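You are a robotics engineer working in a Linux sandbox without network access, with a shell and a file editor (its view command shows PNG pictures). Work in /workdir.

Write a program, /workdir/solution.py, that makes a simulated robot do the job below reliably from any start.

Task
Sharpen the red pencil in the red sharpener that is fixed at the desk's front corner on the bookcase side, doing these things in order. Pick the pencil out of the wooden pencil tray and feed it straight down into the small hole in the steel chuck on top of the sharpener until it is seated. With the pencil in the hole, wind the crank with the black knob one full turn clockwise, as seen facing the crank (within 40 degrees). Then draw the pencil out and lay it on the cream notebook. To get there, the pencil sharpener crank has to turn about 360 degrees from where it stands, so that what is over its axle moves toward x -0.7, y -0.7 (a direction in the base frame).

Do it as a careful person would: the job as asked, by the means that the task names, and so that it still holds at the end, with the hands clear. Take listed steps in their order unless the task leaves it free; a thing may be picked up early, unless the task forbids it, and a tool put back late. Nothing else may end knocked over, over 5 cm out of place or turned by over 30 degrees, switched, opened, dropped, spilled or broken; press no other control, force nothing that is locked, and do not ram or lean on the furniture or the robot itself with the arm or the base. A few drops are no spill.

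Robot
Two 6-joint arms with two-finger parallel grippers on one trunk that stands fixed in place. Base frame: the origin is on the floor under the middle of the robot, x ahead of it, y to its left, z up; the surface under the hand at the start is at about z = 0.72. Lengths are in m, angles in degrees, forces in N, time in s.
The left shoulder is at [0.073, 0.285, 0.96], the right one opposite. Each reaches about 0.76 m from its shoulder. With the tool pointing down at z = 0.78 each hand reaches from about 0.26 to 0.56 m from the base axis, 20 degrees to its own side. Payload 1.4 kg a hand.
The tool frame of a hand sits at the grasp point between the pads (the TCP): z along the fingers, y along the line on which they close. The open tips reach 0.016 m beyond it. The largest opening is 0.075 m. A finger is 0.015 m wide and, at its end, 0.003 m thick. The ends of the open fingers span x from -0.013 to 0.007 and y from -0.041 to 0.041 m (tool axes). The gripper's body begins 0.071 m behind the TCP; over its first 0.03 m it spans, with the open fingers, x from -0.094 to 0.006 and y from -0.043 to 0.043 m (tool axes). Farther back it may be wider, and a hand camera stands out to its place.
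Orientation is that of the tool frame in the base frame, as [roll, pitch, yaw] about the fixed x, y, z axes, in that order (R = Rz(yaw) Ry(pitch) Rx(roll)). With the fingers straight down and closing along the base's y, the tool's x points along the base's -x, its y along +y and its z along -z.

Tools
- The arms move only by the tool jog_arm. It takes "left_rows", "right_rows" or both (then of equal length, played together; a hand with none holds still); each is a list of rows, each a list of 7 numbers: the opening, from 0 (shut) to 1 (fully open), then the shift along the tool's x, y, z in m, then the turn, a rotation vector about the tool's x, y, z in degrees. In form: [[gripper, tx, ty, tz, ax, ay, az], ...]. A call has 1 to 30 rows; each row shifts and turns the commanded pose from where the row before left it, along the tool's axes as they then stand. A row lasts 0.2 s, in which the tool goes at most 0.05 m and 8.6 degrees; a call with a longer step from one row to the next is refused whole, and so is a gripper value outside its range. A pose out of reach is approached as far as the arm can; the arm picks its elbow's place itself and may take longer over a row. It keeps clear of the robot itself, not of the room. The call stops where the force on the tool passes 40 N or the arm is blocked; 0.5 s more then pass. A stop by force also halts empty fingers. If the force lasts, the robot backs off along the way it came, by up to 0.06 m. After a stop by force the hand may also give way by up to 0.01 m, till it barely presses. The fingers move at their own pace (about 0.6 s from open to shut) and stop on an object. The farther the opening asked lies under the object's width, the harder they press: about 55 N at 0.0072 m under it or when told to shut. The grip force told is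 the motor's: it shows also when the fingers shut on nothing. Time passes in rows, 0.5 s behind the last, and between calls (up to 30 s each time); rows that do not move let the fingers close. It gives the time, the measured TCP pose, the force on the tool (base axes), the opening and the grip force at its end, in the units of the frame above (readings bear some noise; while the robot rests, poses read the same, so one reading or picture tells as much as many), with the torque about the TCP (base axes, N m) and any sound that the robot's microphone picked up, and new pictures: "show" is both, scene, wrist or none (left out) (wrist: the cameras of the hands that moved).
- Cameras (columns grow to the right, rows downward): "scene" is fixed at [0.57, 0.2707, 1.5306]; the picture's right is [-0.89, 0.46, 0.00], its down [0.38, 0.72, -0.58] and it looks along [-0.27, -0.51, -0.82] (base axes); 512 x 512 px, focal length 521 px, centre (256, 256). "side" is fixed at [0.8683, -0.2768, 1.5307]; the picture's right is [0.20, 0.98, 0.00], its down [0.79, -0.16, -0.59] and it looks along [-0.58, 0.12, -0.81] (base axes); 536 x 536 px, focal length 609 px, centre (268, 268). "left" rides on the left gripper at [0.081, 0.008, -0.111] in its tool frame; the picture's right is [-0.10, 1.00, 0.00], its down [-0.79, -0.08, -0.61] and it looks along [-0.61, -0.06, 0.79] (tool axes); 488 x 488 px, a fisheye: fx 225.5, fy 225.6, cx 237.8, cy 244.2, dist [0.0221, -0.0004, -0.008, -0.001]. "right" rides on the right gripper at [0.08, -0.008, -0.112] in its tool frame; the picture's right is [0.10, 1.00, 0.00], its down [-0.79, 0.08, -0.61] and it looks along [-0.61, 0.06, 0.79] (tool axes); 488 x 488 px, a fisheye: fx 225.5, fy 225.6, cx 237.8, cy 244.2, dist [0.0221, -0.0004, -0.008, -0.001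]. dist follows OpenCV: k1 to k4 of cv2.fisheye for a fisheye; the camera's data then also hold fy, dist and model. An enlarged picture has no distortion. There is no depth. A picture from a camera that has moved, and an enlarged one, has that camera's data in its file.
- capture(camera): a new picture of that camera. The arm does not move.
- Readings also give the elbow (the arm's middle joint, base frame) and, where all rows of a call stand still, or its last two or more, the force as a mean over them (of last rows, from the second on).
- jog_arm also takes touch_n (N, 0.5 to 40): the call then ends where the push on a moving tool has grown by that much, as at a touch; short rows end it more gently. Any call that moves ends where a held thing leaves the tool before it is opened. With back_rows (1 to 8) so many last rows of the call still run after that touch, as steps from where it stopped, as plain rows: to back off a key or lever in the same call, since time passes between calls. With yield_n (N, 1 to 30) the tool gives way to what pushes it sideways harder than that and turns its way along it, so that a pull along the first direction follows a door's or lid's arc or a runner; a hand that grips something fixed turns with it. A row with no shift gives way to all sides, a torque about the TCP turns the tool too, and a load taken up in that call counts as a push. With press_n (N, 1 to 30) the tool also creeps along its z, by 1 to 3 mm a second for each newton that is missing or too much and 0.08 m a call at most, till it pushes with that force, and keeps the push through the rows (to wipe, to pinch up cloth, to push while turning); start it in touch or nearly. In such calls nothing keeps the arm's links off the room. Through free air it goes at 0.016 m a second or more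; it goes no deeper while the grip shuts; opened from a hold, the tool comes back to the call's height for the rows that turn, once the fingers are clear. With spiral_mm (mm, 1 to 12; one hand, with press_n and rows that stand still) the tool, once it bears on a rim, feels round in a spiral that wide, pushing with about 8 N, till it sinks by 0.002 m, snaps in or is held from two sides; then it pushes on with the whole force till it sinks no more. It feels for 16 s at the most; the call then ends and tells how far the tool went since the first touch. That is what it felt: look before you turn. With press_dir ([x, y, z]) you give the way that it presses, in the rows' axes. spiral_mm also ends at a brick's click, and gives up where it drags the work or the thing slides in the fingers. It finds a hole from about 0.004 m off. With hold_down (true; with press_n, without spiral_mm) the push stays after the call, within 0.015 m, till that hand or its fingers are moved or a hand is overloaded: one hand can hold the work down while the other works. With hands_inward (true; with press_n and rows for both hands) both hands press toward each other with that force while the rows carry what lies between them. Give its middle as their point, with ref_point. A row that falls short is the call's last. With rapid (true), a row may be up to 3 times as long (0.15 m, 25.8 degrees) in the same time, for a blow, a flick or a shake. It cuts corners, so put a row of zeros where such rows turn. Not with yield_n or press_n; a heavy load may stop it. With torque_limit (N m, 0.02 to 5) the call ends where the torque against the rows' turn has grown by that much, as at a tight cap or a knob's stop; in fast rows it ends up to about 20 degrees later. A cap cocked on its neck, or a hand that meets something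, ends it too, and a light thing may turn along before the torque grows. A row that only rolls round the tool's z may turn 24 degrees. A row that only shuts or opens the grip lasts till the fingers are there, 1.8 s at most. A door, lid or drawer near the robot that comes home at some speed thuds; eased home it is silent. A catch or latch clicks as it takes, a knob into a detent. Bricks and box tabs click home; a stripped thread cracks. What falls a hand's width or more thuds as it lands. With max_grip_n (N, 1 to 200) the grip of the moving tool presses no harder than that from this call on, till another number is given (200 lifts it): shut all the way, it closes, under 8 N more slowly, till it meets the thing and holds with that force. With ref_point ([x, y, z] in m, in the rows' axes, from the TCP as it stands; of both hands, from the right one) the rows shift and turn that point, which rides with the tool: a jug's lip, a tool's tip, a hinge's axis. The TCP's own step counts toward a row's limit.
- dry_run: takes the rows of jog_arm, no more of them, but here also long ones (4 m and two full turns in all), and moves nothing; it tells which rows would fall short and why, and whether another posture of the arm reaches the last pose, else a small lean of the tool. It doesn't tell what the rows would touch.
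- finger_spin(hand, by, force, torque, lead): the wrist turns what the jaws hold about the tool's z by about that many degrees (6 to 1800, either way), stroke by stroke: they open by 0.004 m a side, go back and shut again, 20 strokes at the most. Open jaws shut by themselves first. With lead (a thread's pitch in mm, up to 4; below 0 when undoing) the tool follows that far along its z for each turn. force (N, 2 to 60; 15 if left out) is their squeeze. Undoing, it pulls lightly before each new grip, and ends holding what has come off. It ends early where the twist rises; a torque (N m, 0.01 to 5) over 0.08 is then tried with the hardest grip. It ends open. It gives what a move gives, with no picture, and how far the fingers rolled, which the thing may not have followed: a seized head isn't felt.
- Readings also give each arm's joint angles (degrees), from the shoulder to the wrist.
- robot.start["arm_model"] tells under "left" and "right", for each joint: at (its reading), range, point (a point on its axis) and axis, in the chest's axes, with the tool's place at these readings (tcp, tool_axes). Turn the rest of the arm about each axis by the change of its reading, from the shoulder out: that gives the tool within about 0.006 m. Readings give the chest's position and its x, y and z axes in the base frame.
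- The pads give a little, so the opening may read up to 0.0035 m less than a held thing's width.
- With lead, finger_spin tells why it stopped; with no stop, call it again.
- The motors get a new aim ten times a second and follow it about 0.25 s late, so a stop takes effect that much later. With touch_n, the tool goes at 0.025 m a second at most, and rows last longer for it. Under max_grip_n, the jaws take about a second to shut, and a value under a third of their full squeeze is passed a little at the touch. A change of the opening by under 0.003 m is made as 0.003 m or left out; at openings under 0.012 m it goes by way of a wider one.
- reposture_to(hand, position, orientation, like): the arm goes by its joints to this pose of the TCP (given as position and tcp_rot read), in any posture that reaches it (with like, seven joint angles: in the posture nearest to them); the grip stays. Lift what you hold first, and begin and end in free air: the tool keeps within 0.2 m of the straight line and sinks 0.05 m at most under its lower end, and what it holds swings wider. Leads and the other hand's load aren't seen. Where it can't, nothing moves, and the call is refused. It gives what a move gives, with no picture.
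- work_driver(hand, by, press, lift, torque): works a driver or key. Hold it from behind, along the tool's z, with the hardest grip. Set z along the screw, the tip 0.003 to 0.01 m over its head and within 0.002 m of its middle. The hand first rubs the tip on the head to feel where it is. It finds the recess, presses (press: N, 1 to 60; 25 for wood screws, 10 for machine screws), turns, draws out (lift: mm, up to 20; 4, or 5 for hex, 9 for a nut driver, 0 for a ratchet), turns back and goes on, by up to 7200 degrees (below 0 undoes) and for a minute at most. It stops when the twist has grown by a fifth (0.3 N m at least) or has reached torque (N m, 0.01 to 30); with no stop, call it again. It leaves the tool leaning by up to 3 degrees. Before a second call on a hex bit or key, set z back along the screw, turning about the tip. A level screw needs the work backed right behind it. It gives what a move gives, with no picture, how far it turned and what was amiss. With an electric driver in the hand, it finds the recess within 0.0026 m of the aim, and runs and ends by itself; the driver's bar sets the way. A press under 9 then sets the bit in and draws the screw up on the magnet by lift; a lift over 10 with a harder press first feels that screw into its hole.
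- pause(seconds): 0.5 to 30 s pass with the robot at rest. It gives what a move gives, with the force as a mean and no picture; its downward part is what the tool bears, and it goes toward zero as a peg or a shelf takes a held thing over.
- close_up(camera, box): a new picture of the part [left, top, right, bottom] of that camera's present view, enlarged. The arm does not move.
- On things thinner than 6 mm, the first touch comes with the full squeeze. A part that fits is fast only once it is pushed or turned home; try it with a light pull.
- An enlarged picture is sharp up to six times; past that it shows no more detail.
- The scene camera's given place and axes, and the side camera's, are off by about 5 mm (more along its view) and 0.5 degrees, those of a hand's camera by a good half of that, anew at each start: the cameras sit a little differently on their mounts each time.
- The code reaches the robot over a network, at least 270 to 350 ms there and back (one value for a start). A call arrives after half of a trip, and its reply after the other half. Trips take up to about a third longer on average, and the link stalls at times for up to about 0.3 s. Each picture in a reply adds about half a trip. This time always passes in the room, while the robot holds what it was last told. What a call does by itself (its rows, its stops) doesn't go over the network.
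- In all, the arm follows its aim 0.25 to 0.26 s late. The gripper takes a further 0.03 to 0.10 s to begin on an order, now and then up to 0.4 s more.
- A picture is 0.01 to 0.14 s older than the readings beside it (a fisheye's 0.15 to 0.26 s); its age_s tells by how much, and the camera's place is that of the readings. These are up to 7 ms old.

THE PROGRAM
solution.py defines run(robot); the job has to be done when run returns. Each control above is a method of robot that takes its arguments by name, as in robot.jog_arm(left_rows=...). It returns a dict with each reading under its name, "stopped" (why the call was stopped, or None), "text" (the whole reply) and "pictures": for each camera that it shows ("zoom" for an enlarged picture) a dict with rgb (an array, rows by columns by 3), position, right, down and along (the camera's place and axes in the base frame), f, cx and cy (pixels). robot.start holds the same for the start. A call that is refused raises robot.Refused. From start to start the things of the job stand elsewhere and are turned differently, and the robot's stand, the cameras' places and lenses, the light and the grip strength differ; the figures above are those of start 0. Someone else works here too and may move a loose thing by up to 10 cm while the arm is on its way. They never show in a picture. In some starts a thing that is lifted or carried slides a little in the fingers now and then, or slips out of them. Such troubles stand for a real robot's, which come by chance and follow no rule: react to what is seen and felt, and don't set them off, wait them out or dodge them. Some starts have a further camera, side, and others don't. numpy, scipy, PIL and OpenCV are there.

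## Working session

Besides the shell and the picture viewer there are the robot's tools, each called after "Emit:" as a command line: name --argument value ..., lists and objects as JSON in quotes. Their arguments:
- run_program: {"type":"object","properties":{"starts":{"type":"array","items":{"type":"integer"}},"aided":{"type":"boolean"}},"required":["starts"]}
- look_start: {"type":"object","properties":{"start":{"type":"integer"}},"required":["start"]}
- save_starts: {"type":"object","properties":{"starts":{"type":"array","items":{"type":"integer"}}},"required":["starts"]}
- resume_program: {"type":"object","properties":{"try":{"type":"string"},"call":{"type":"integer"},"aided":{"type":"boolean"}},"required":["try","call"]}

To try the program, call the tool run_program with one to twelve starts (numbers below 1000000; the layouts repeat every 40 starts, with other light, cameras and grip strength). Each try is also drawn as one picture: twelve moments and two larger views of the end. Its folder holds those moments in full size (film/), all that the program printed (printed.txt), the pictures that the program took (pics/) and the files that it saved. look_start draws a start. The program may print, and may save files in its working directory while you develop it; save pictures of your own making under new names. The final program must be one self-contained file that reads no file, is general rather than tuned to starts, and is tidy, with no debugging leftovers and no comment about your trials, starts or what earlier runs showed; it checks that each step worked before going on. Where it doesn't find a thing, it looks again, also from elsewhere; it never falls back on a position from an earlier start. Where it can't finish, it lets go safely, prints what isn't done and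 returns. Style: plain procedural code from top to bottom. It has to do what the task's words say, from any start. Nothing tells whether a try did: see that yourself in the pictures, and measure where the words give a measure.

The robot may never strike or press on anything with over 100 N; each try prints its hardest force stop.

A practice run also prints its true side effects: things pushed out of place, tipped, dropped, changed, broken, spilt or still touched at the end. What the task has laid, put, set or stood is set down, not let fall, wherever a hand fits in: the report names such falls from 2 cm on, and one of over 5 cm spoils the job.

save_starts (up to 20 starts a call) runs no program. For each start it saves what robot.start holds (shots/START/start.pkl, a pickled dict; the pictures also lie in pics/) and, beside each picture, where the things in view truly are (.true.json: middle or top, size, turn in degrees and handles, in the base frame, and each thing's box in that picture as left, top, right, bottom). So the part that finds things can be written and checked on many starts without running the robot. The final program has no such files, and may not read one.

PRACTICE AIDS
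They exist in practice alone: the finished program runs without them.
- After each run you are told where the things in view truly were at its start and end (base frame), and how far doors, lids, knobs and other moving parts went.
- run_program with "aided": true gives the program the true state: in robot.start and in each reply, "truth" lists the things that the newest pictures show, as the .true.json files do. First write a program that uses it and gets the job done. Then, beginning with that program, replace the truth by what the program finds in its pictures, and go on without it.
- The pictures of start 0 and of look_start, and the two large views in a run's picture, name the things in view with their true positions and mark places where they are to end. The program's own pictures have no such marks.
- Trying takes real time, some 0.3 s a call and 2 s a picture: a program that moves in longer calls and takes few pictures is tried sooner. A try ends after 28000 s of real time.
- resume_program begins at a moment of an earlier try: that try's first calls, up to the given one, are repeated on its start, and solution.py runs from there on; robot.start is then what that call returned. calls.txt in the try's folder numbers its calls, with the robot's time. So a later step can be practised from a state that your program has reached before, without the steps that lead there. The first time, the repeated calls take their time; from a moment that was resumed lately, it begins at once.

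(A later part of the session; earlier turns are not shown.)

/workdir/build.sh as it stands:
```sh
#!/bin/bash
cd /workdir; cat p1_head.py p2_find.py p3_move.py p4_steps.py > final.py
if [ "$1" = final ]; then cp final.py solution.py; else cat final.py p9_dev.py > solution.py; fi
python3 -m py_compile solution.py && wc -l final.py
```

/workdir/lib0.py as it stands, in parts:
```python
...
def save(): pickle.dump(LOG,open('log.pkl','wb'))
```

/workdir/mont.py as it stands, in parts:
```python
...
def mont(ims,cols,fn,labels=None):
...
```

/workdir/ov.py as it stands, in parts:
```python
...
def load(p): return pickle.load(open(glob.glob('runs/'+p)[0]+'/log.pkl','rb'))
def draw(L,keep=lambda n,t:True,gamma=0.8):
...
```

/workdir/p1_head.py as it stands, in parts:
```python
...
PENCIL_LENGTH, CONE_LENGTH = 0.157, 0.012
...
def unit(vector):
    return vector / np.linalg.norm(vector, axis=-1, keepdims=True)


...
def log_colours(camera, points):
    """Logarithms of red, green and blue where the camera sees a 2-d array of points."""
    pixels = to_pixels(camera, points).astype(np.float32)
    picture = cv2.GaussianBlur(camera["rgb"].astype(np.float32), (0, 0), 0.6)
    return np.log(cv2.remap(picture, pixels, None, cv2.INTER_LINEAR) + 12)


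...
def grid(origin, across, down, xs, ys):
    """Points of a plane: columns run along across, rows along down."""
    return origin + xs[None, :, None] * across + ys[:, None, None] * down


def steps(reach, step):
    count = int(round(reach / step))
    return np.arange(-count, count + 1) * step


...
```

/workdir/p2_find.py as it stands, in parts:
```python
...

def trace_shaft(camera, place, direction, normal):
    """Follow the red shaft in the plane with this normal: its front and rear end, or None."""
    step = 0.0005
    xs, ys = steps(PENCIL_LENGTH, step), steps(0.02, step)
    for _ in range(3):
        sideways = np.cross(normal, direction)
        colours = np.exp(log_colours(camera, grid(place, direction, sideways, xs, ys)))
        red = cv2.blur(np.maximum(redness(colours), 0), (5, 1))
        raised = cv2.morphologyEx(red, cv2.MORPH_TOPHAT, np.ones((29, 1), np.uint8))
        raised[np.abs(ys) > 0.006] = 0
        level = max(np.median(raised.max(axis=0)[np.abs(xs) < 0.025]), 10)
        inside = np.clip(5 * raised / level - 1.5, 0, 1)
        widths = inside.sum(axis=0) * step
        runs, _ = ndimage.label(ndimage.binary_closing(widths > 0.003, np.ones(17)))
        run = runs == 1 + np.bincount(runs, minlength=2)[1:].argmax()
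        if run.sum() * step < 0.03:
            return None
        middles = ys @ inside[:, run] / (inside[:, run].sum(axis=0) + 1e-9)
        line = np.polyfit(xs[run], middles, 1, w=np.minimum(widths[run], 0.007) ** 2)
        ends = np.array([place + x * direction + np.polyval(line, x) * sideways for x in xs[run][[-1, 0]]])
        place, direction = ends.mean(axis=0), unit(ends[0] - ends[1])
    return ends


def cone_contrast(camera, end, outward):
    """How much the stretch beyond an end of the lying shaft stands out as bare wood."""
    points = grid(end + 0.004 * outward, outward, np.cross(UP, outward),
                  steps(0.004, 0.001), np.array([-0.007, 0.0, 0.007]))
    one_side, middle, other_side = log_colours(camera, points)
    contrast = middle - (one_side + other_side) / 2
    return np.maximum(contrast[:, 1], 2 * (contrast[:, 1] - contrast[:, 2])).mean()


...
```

View /workdir/runs/010_start0/film.png

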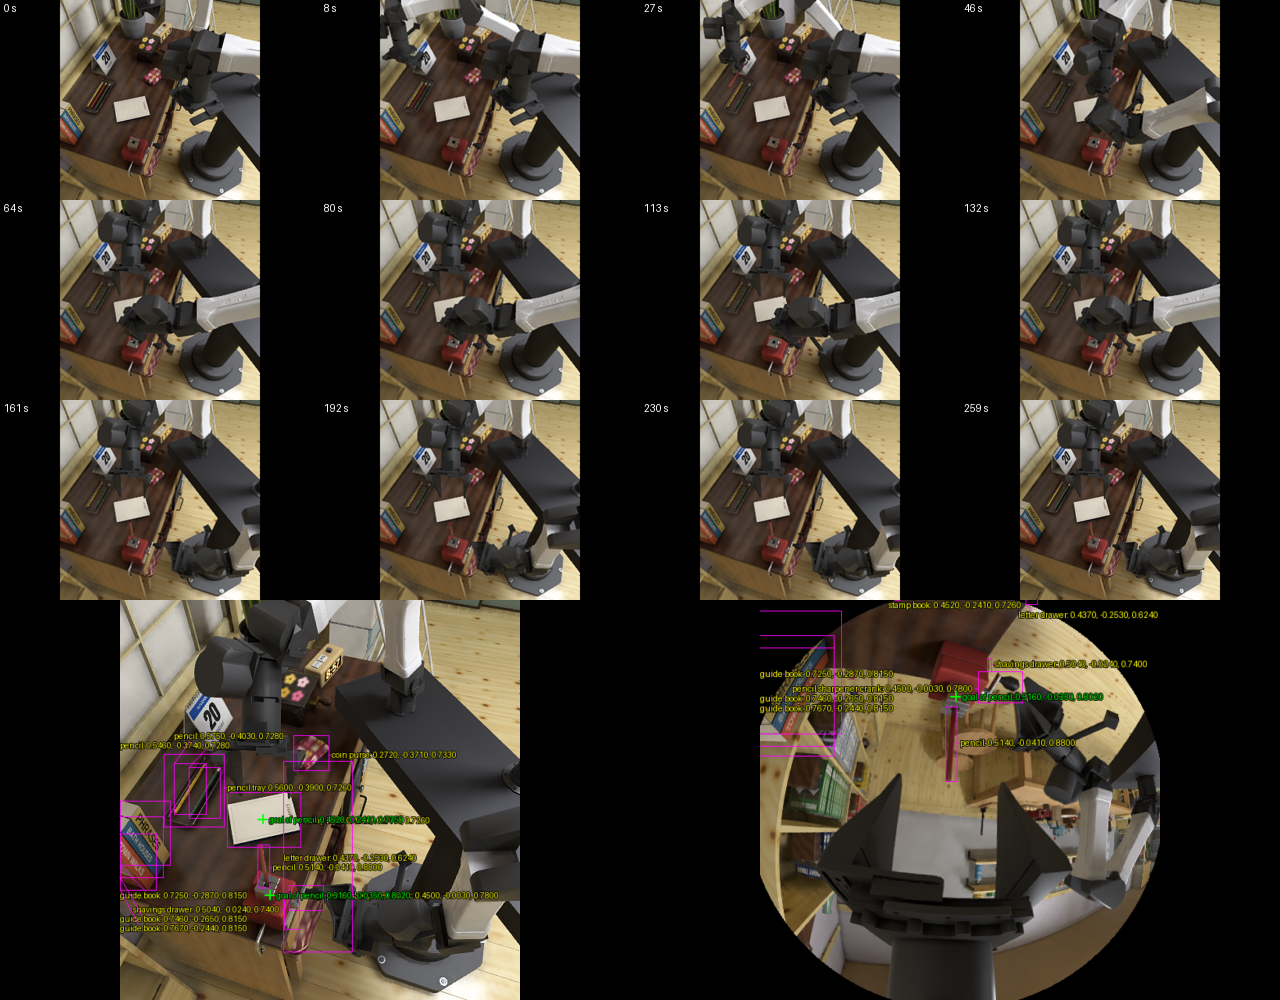

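```bash
cd /workdir && for s in 0 2; do echo == $s; awk '/> insert/{c++} c==1' runs/010_start$s/printed.txt | grep -E "move left|aim_p|find_hole left|look left|press" | cut -c1-250 | head -24; done; grep -n -E "press_n|max_grip_n" runs/010_start0/calls.txt | cut -c1-200 | head; sed -n '60,66p' runs/010_start0/calls.txt | cut -c1-250
```

```text
== 0
  52.9    move left [0.5151,-0.0407,1.0098] err [-4.4 -3.3 -8.6] 1.8deg n 1 F [1.8, -2.5, 0.2] w 0.0056 q [35 24 92  2 79 -7]
  56.8    move left [0.5155,-0.0399,0.9948] err [-0.6 -1.7  2.5] 0.4deg n 1 F [4.6, -2.6, 1.0] w 0.0056 q [34 24 94 -2 79 -7]
  56.8    look left E [2.3 3.8 1.4]
  56.8    find_hole left [0.5256,-0.061,0.842] score 1.25 | top=[0.516, -0.035, 0.802] yaw=-135.0
  56.8    aim_pencil 0.007686 held ([0.5235,-0.0536,0.9157] [0.0103,-0.0177,-0.9998]) in tool ([0.0637,-0.0032,0.0529] [0.86,-0.0159,0.5101]) | centre=[0.514, -0.027, 0.987] yaw=22.0 tilt=1 foot_top_z=[0.908, 1.065]
  68.1    move left [0.5178,-0.0505,0.9438] err [ 0.5 -0.5 -0.3] 0.2deg n 9 F [-1.0, 2.0, -1.3] w 0.0056 q [ 36  30  97 -10  82  -7]
  68.1    look left E [2.5 3.9 1.8]
  68.1    find_hole left [0.5326,-0.0735,0.842] score 0.99 | top=[0.516, -0.035, 0.802] yaw=-135.0
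  68.1    aim_pencil 0.003482 held ([0.5353,-0.0713,0.859] [-0.0076,0.0006,-1.]) in tool ([0.059,-0.0042,0.0659] [0.8613,-0.0232,0.5076]) | centre=[0.519, -0.034, 0.933] yaw=24.0 tilt=0 foot_top_z=[0.855, 1.012]
  72.0    move left [0.5152,-0.053,0.9403] err [-0.  -0.1 -0.3] 0.2deg n 2 F [-0.4, 0.9, 0.0] w 0.0056 q [ 36  30  98 -12  81  -7]
  72.0    look left E [2.5 3.8 1.8]
  72.0    find_hole left [0.5345,-0.0754,0.842] score 0.92 | top=[0.516, -0.035, 0.802] yaw=-135.0
  72.0    aim_pencil 0.0004508 held ([0.5349,-0.0753,0.855] [0.0053,0.0075,-1.]) in tool ([0.0582,-0.0039,0.0685] [0.8631,-0.0178,0.5047]) | centre=[0.516, -0.036, 0.93] yaw=23.0 tilt=0 foot_top_z=[0.851, 1.008]
  78.9    move left [0.5152,-0.0526,0.9349] err [-0.5  0.1 -0.7] 0.3deg n 5 F [-3.1, 3.4, 0.7] w 0.0053 q [ 36  30  99 -13  81  -6]
  80.0    move left [0.5152,-0.0526,0.9309] err [-0.5  0.5 -0.8] 0.6deg n 1 F [-3.3, 2.3, 1.0] w 0.0053 q [ 36  31  99 -13  81  -6]
  81.3    move left [0.5152,-0.0526,0.9279] err [ 2.9 -2.7  3.9] 0.8deg n 1 F [-4.7, 3.5, 0.5] w 0.0053 q [ 36  31  99 -15  81  -7]
  82.3    move left [0.5152,-0.0526,0.9239] err [ 2.7 -2.4  6.6] 1.3deg n 1 F [2.6, -1.3, 3.0] w 0.0053 q [ 36  31 100 -16  81  -7]
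  83.4    move left [0.5152,-0.0526,0.9199] err [ 3.7 -1.7  9.9] 1.8deg n 1 F [1.6, -1.6, 4.4] w 0.0053 q [ 36  31 100 -17  81  -7]
  88.2    press left (5 4) {} tcp [0.5199,-0.0552,0.9292] tip [0.5286,-0.0634,0.9174] F [-1.7, 1.5, 7.2] held ([0.5432,-0.0805,0.846] [0.0461,-0.0309,-0.9985])
 100.2    press left (8 4) {'spiral_mm': 4} tcp [0.5237,-0.0543,0.8957] tip [0.5345,-0.0645,0.8879] F [-0.3, 0.3, 0.4] held ([0.5643,-0.0938,0.8258] [0.2751,-0.2023,-0.9399])
 103.6    move left [0.5237,-0.0543,0.9657] err [ 0.2  0.2 -3.3] 0.7deg n 2 F [-0.4, 0.9, -0.8] w 0.0046 q [ 34  30 111 -44  78  -7]
== 2
  67.4    move left [0.5204,0.0426,1.0092] err [ -1.1  -8.4 -11.1] 2.7deg n 1 F [6.9, -1.6, 0.8] w 0.0055 q [ 25  19  96   7  71 -12]
  71.7    move left [0.5175,0.0537,0.9942] err [ 1.4  2.5 -1. ] 0.5deg n 1 F [6.4, -2.2, 1.3] w 0.0055 q [ 23  16 103   1  71 -12]
  71.7    look left E [0.9 2.7 0.3]
  71.7    find_hole left [0.5231,0.0212,0.842] score 1.26 | top=[0.516, 0.035, 0.802] yaw=-135.0
  71.7    aim_pencil 0.03635 held ([0.5185,0.0572,0.9133] [0.0071,-0.0219,-0.9997]) in tool ([0.0691,0.0007,0.0402] [0.8475,-0.0073,0.5308]) | centre=[0.511, 0.07, 0.985] yaw=19.0 tilt=1 foot_top_z=[0.906, 1.063]
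  76.0    move left [0.524,0.0184,0.9419] err [ 0.3 -0.2 -0.1] 0.4deg n 2 F [-2.8, 1.9, -0.6] w 0.0055 q [ 28  24 103  -7  76 -10]
  76.0    look left E [1.  2.4 0.4]
  76.0    find_hole left [0.5243,0.0165,0.842] score 1.17 | top=[0.516, 0.035, 0.802] yaw=-135.0
  76.0    aim_pencil 0.003423 held ([0.5275,0.0178,0.8591] [0.0028,0.0167,-0.9999]) in tool ([0.0691,0.0007,0.0455] [0.8573,-0.001,0.5148]) | centre=[0.518, 0.035, 0.934] yaw=19.0 tilt=1 foot_top_z=[0.856, 1.013]
  87.8    move left [0.5213,0.0183,0.9387] err [ 0.2  0.2 -0.3] 0.3deg n 9 F [-0.3, 0.7, -2.9] w 0.0055 q [ 28  24 105 -10  75 -10]
  87.8    look left E [1.3 2.6 0.3]
  87.8    find_hole left [0.5267,0.0159,0.842] score 1.07 | top=[0.516, 0.035, 0.802] yaw=-135.0
  87.8    aim_pencil 0.0007063 held ([0.5264,0.0152,0.8551] [0.0033,-0.0026,-1.]) in tool ([0.0682,0.0007,0.0481] [0.8529,-0.0051,0.5221]) | centre=[0.515, 0.034, 0.93] yaw=19.0 tilt=1 foot_top_z=[0.852, 1.009]
  94.0    move left [0.5221,0.0189,0.9333] err [-1.   0.4  0.2] 0.2deg n 4 F [-2.3, 1.2, 1.3] w 0.0055 q [ 28  24 106 -10  75 -10]
 105.3    move left [0.5221,0.0189,0.9293] err [ 0.4 -0.5  2.2] 0.3deg n 10 F [2.2, -0.4, -0.2] w 0.0055 q [ 28  25 106 -11  75 -10]
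 106.5    move left [0.5221,0.0189,0.9263] err [ 1.3 -0.3  5.2] 0.8deg n 1 F [1.4, -1.3, 1.5] w 0.0055 q [ 28  25 106 -12  75 -10]
 107.5    move left [0.5221,0.0189,0.9223] err [-1.1 -0.   4.9] 0.6deg n 1 F [0.7, -0.8, 0.8] w 0.0055 q [ 28  25 107 -13  75 -10]
 108.7    move left [0.5221,0.0189,0.9183] err [-1.6  0.8 -3.3] 0.6deg n 1 F [-1.7, 0.9, 1.4] w 0.0055 q [ 28  26 107 -13  75 -10]
 113.6    press left (5 4) {} tcp [0.5244,0.018,0.9139] tip [0.5325,0.0101,0.9015] F [-2.6, 1.4, 6.6] held ([0.5304,0.014,0.8307] [0.0169,-0.0115,-0.9998])
 130.9    press left (8 4) {'spiral_mm': 4} tcp [0.5243,0.0218,0.9141] tip [0.5332,0.0117,0.904] F [-7.3, -0.1, 11.3] held ([0.5406,0.0061,0.8337] [0.1445,-0.1486,-0.9783])
 137.0    move left [0.5243,0.0218,0.9841] err [0.5 1.2 1.1] 0.1deg n 3 F [2.2, -0.4, 1.2] w 0.0044 q [ 24  19 110 -21  66 -10]
60 72.4 s capture
61 72.9 s close_up
62 73.5 s close_up
63 74.7 s jog_arm
64 75.8 s jog_arm
65 76.8 s jog_arm
66 77.9 s jog_arm
```

```bash
cd /workdir && sed -n '67,74p' runs/010_start0/calls.txt | tr '\n' ';'; awk '$2>165 && $2<169' runs/010_start0/calls.txt | tr '\n' ';'; python3 - <<'E'
import ov,mont
v=[]
for s,t in ((0,72.0),(2,87.8)):
    L=ov.load(f'010_start{s}')
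    lk=[x[1] for x in L if x[0]=='look' and x[2][0]['name']=='left'][:2]
    v+=ov.draw(L,lambda n,q:n!='look' and (q in lk or q==t))
mont.mont([a for a,b in v],4,'v/a.png',[b for a,b in v])
E
```

```text
67 78.9 s jog_arm;68 80.0 s jog_arm;69 81.3 s jog_arm;70 82.3 s jog_arm;71 83.4 s jog_arm;72 88.2 s jog_arm;73 100.2 s jog_arm;74 102.4 s jog_arm;133 166.9 s jog_arm;134 168.2 s jog_arm;
```

View /workdir/v/a.png

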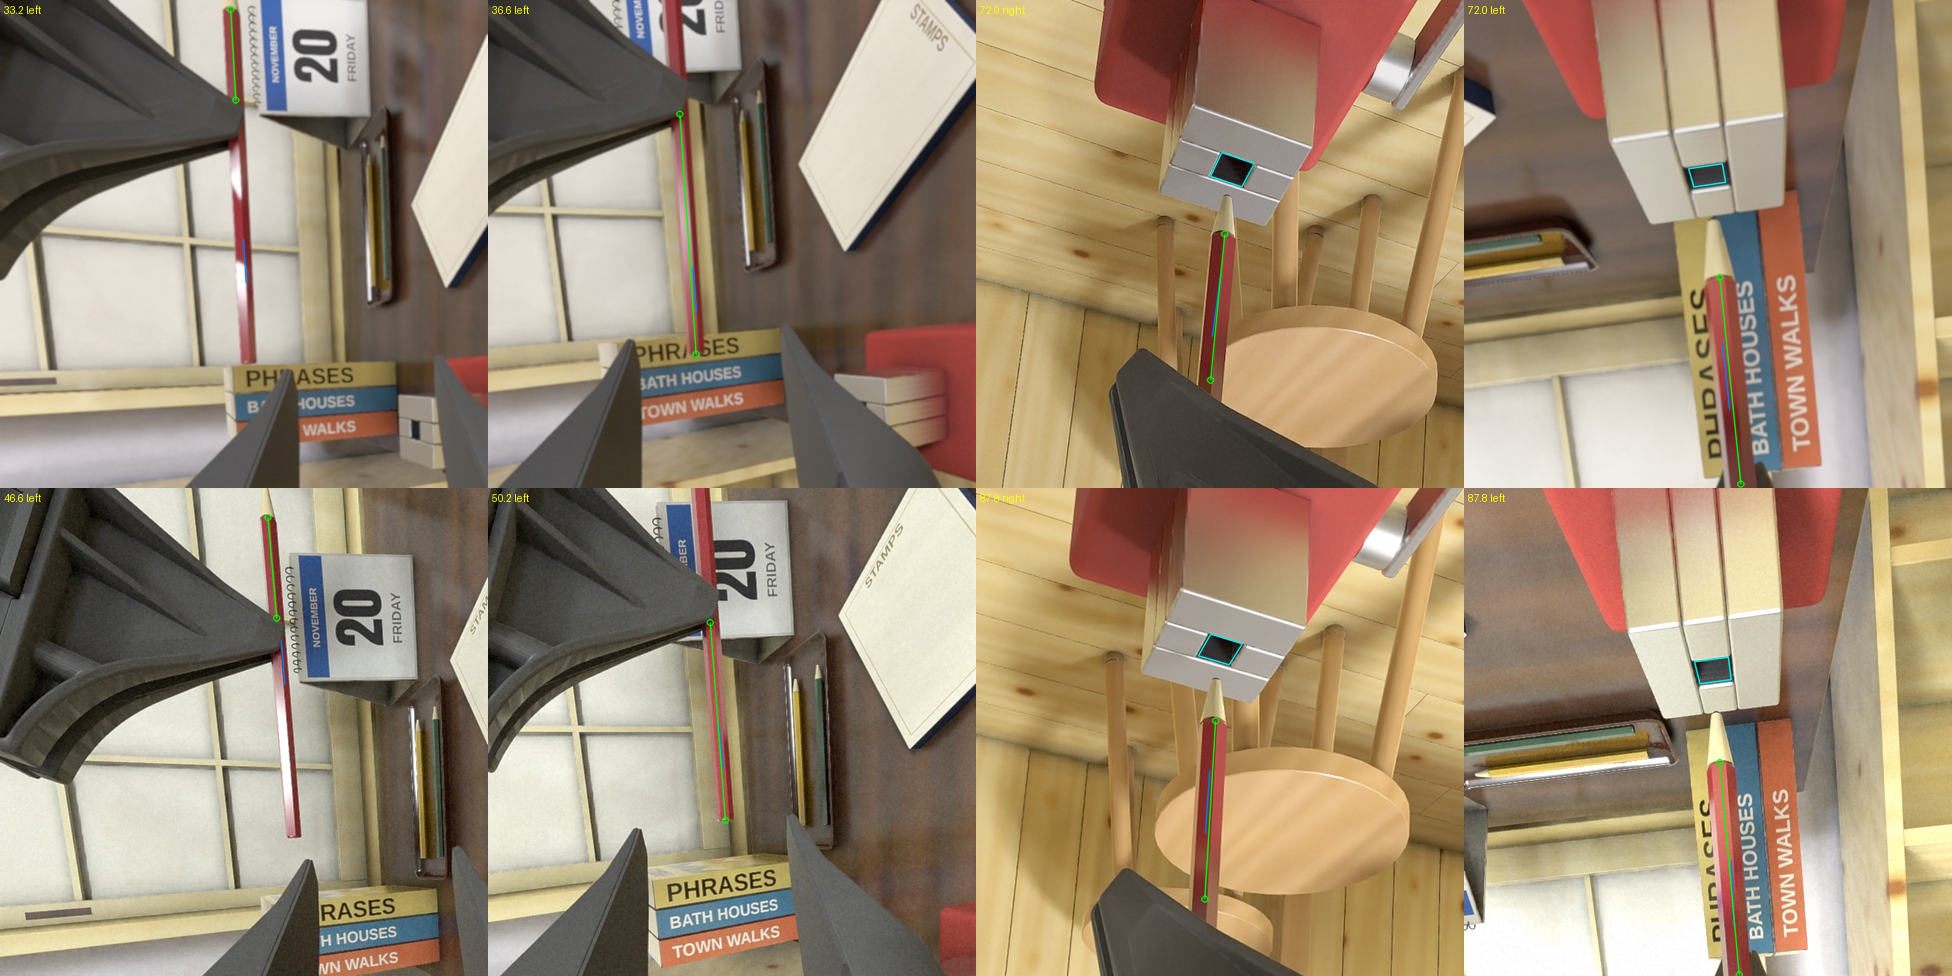

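```bash
cd /workdir && cat > solution.py <<'E'
import numpy as np, pickle
def run(robot):
    ims=[]
    def snap():
        for c,b in (('right',[190,70,290,170]),('left',[200,20,310,130])):
            r=robot.close_up(camera=c,box=b);ims.append(r['pictures']['zoom']['rgb'])
        print([ (t['centre'],t['tilt'],t['foot_top_z']) for t in r['truth'] if t['name']=='pencil'][:1])
    snap()
    d=np.array([0.863,0,0.505])
    for k in range(3):
        r=robot.jog_arm(left_rows=[[0,*(d*0.005),0,0,0]]);print(r['left_position'],r['left_tcp_rot'],r['left_contact_force'],r['left_gripper_width']);snap()
    pickle.dump(ims,open('ims.pkl','wb'))
E
```

```text
(no output)
```

Emit:
resume_program --try "010_start0" --call 67 --aided true

```text
start 0: the program ran to its end; ended at 86 s after 11 calls; force stops 0; side effects: pencil is still touched; picture: runs/011_start0/film.png
truly, at the start (base frame, m): pencil middle [0.56, -0.388, 0.728], turned -135.0 degrees; sharpener hole top [0.516, -0.035, 0.802], turned -135.0 degrees; pencil sharpener crank middle [0.449, -0.004, 0.786], turned to 0.0 degrees (shut 0.0, open 360.0); stamp book middle [0.452, -0.241, 0.726], turned 78.0 degrees; music box lid middle [0.228, -0.539, 0.796], turned to -0.0 degrees (shut 0.0, open 100.0); music box crank middle [0.166, -0.498, 0.758], turned to 0.1 degrees (shut 0.0, open 360.0); alarm clock hour button middle [0.119, -0.623, 0.782], slid to -0.0 (shut 0.0, open 0.002); music box middle [0.23, -0.541, 0.755], turned -135.0 degrees; alarm clock minute button middle [0.091, -0.64, 0.782], slid to -0.0 (shut 0.0, open 0.002); alarm switch middle [0.058, -0.662, 0.787], slid to 0.0 (shut 0.0, open 0.016); alarm clock middle [0.081, -0.647, 0.75], turned -147.0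 degrees; snake plant middle [0.219, -0.757, 0.97], turned 45.0 degrees; coin purse middle [0.272, -0.371, 0.733]; shavings drawer middle [0.504, -0.024, 0.74], slid to 0.0 (shut 0.0, open 0.051); desk calendar middle [0.474, -0.573, 0.785], turned -135.0 degrees; receipt drawer middle [0.125, -0.567, 0.626], slid to 0.0 (shut 0.0, open 0.296)
truly, at the end (base frame, m): pencil middle [0.517, -0.038, 0.914], turned 24.0 degrees; sharpener hole top [0.516, -0.035, 0.802], turned -135.0 degrees; pencil sharpener crank middle [0.449, -0.004, 0.786], turned to 0.0 degrees (shut 0.0, open 360.0); stamp book middle [0.452, -0.241, 0.726], turned 78.0 degrees; shavings drawer middle [0.504, -0.024, 0.74], slid to 0.0 (shut 0.0, open 0.051); guide book middle [0.746, -0.265, 0.815], turned -135.0 degrees; guide book middle [0.725, -0.287, 0.815], turned -135.0 degrees; guide book middle [0.767, -0.244, 0.815], turned -135.0 degrees; letter drawer middle [0.437, -0.253, 0.624], slid to 0.0 (shut 0.0, open 0.296); pencil middle [0.546, -0.374, 0.728], turned -135.0 degrees; pencil tray middle [0.56, -0.39, 0.726], turned 46.0 degrees; pencil middle [0.575, -0.403, 0.728], turned -135.0 degrees; coin purse middle [0.272, -0.371, 0.733]
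truly, parts that move: pencil sharpener crank turns from 0 (shut) to 360 (open) degrees: 0 at the start, 0 to 0 on the way, 0 at the end; music box lid turns from 0 (shut) to 100 (open) degrees: -0 at the start, -0 to -0 on the way, -0 at the end; music box crank turns from 0 (shut) to 360 (open) degrees: 0.1 at the start, 0.1 to 0.1 on the way, 0.1 at the end; alarm clock hour button slides from 0 (shut) to 2 (open) mm: -0 at the start, -0 to -0 on the way, -0 at the end; alarm clock minute button slides from 0 (shut) to 2 (open) mm: -0 at the start, -0 to -0 on the way, -0 at the end; alarm switch slides from 0 (shut) to 16 (open) mm: 0 at the start, 0 to 0 on the way, 0 at the end; shavings drawer slides from 0 (shut) to 51 (open) mm: 0 at the start, 0 to 0 on the way, 0 at the end; receipt drawer slides from 0 (shut) to 296 (open) mm: 0 at the start, 0 to 0 on the way, 0 at the end
[([0.515, -0.037, 0.924], 0, [0.846, 1.003])]
[0.5151, -0.0531, 0.9293] [176.2, 63.7, 129.9] [-2.5, 1.4, 2.3] 0.0053
[([0.515, -0.037, 0.92], 1, [0.841, 0.998])]
[0.5168, -0.0541, 0.9259] [176.1, 63.9, 129.8] [-1.2, 0.7, 2.1] 0.0053
[([0.517, -0.038, 0.916], 0, [0.838, 0.995])]
[0.5173, -0.0539, 0.9233] [176.1, 63.9, 129.8] [-0.8, 1.9, 3.0] 0.0053
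[([0.517, -0.038, 0.914], 0, [0.836, 0.993])]
```

```bash
cd /workdir && python3 - <<'E'
import pickle,mont
v=pickle.load(open('runs/011_start0/ims.pkl','rb'));mont.mont(v[0::2]+v[1::2],4,'v/a.png')
E
```

```text
(no output)
```

View /workdir/v/a.png

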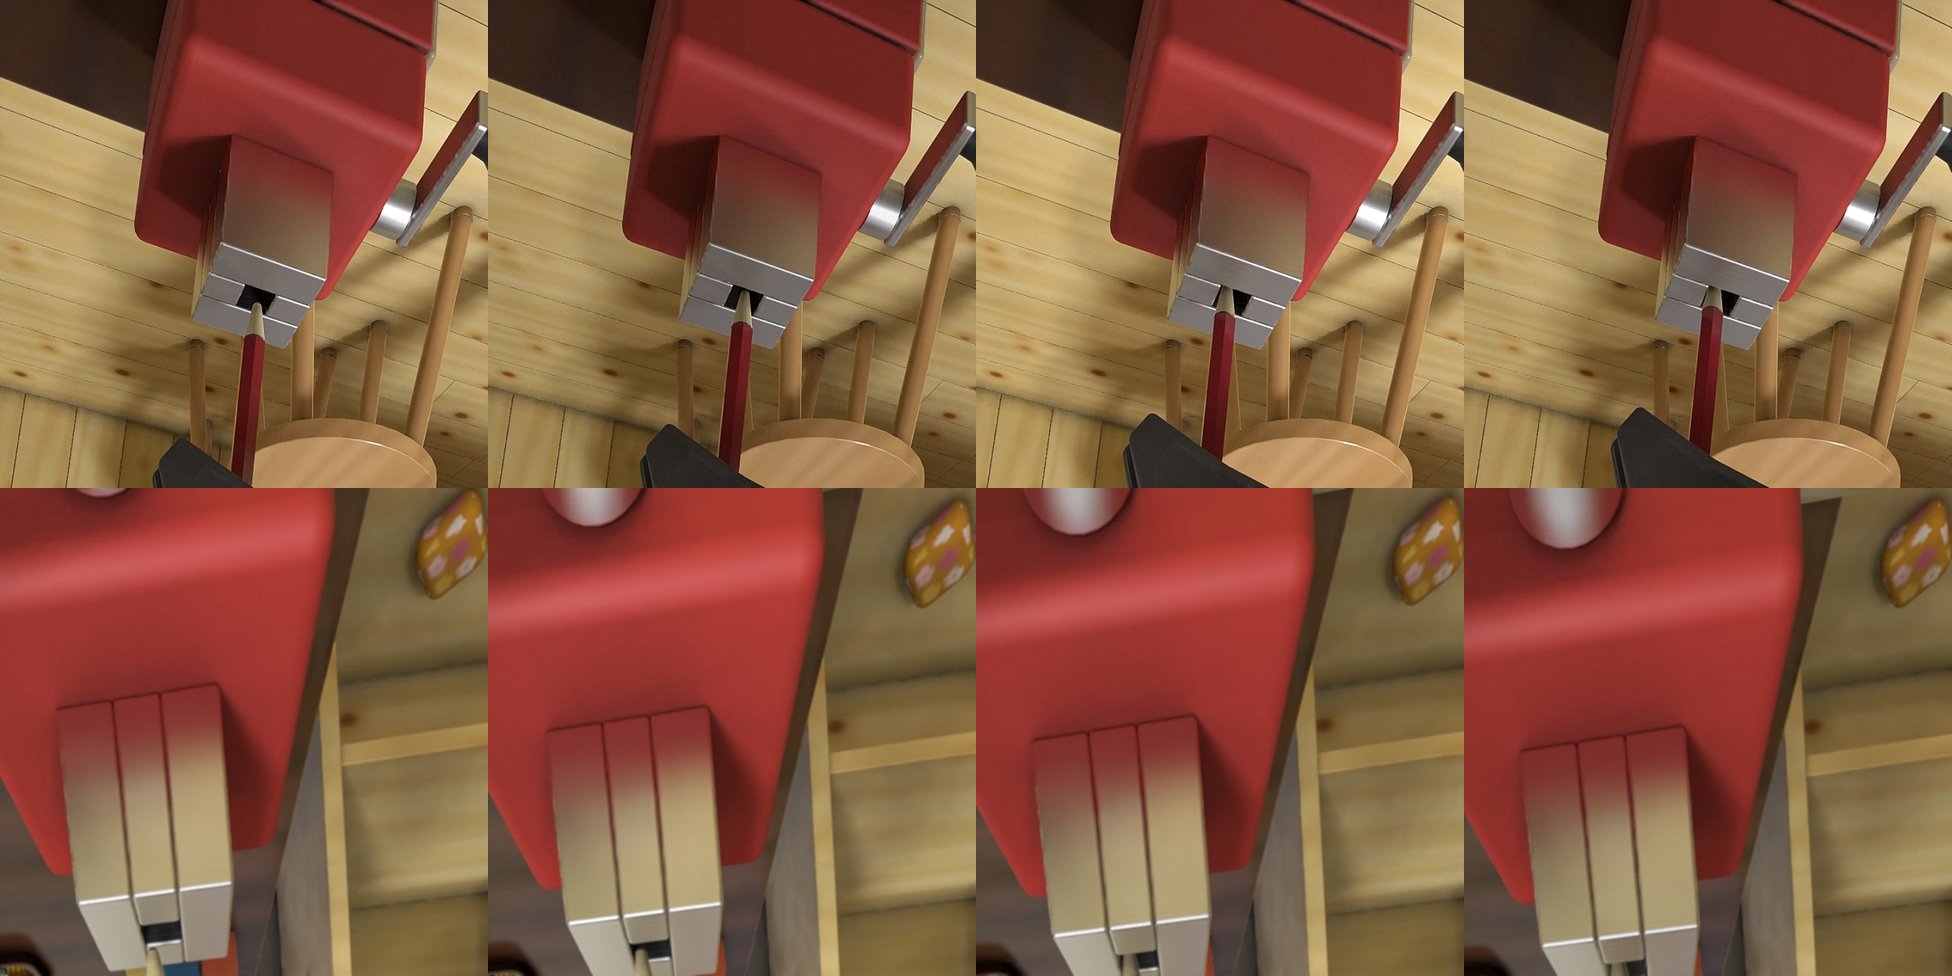

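```bash
cd /workdir && python3 - <<'E'
def sub(fn,a,b):
    s=open(fn).read(); assert s.count(a)==1,(fn,a,s.count(a)); open(fn,'w').write(s.replace(a,b))
def between(fn,a,b,new):
    s=open(fn).read(); i=s.index(a); j=s.index(b,i) if b else len(s); open(fn,'w').write(s[:i]+new+s[j:])
between('p2_find.py','def trace_shaft(','def cone_contrast(','''def trace_shaft(camera, place, direction, normal):
    """Follow the red shaft in the plane with this normal: its front and rear end, or None."""
    step = 0.0005
    xs, ys = steps(PENCIL_LENGTH, step), steps(0.02, step)
    for _ in range(3):
        sideways = np.cross(normal, direction)
        points = grid(place, direction, sideways, xs, ys)
        red, green, blue = np.exp(log_colours(camera, points)).transpose(2, 0, 1)
        crimson = cv2.blur(np.maximum(red - green - 1.5 * np.maximum(green - blue, 0), 0), (5, 1))
        raised = cv2.morphologyEx(crimson, cv2.MORPH_TOPHAT, np.ones((29, 1), np.uint8))
        raised[np.abs(ys) > 0.006] = 0
        level = max(np.median(raised.max(axis=0)[np.abs(xs) < 0.025]), 10)
        inside = np.clip(5 * raised / level - 1.3, 0, 1)
        inside = cv2.morphologyEx(inside, cv2.MORPH_CLOSE, np.ones((11, 1), np.uint8))  # over glare
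        widths = inside.sum(axis=0) * step
        runs, _ = ndimage.label(ndimage.binary_closing(widths > 0.0025, np.ones(35)))
        run = runs == 1 + np.bincount(runs, minlength=2)[1:].argmax()
        if run.sum() * step < 0.03:
            return None
        middles = ys @ inside[:, run] / (inside[:, run].sum(axis=0) + 1e-9)
        line = np.polyfit(xs[run], middles, 1, w=np.minimum(widths[run], 0.007) ** 3)
        ends = np.array([place + x * direction + np.polyval(line, x) * sideways for x in xs[run][[-1, 0]]])
        place, direction = ends.mean(axis=0), unit(ends[0] - ends[1])
    return ends


''')
E
./build.sh && cat > t9.py <<'E'
import ov,sys,numpy as np,final as F,cv2
from PIL import Image
np.set_printoptions(precision=1,suppress=True,linewidth=170)
rows=[];n=0
for p in sys.argv[1:]:
  for name,t,a,o,T in ov.load(p):
    if name!='trace_shaft': continue
    n+=1;e=F.trace_shaft(*a);cam,place,d,nn=a;s=np.cross(nn,d)
    if e is None and o is None: continue
    if e is not None and o is not None:
        dd=F.unit(e[0]-e[1]);al=(e-o)@dd*1000;lat=(e-o)@np.cross(nn,dd)*1000
        if abs(al).max()<2.5 and abs(lat).max()<.5: continue
    im=np.clip(np.exp(F.log_colours(cam,F.grid(place,d,s,F.steps(.157,.0005),F.steps(.012,.0005))))-12,0,255).astype(np.uint8).copy()
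    for q,c in ((o,(0,128,255)),(e,(0,255,0))):
        if q is not None:
            for x in q: cv2.circle(im,(int(round((x-place)@d/.0005+314)),int(round((x-place)@s/.0005+24))),2,c,-1)
    cv2.putText(im,f'{p[-10:]} {t} {cam["name"]}',(2,12),0,.4,(255,255,0));rows.append(np.pad(im,((0,3),(0,3),(0,0))))
print(n,len(rows));rows=rows[:75]
while len(rows)%3: rows.append(rows[0]*0)
Image.fromarray(np.vstack([np.hstack(rows[i:i+3]) for i in range(0,len(rows),3)])).save('v/a.png')
E
python3 t9.py 009_start0 009_start1 009_start2 010_start0 010_start1 010_start2
```

```text
939 final.py
113 15
```

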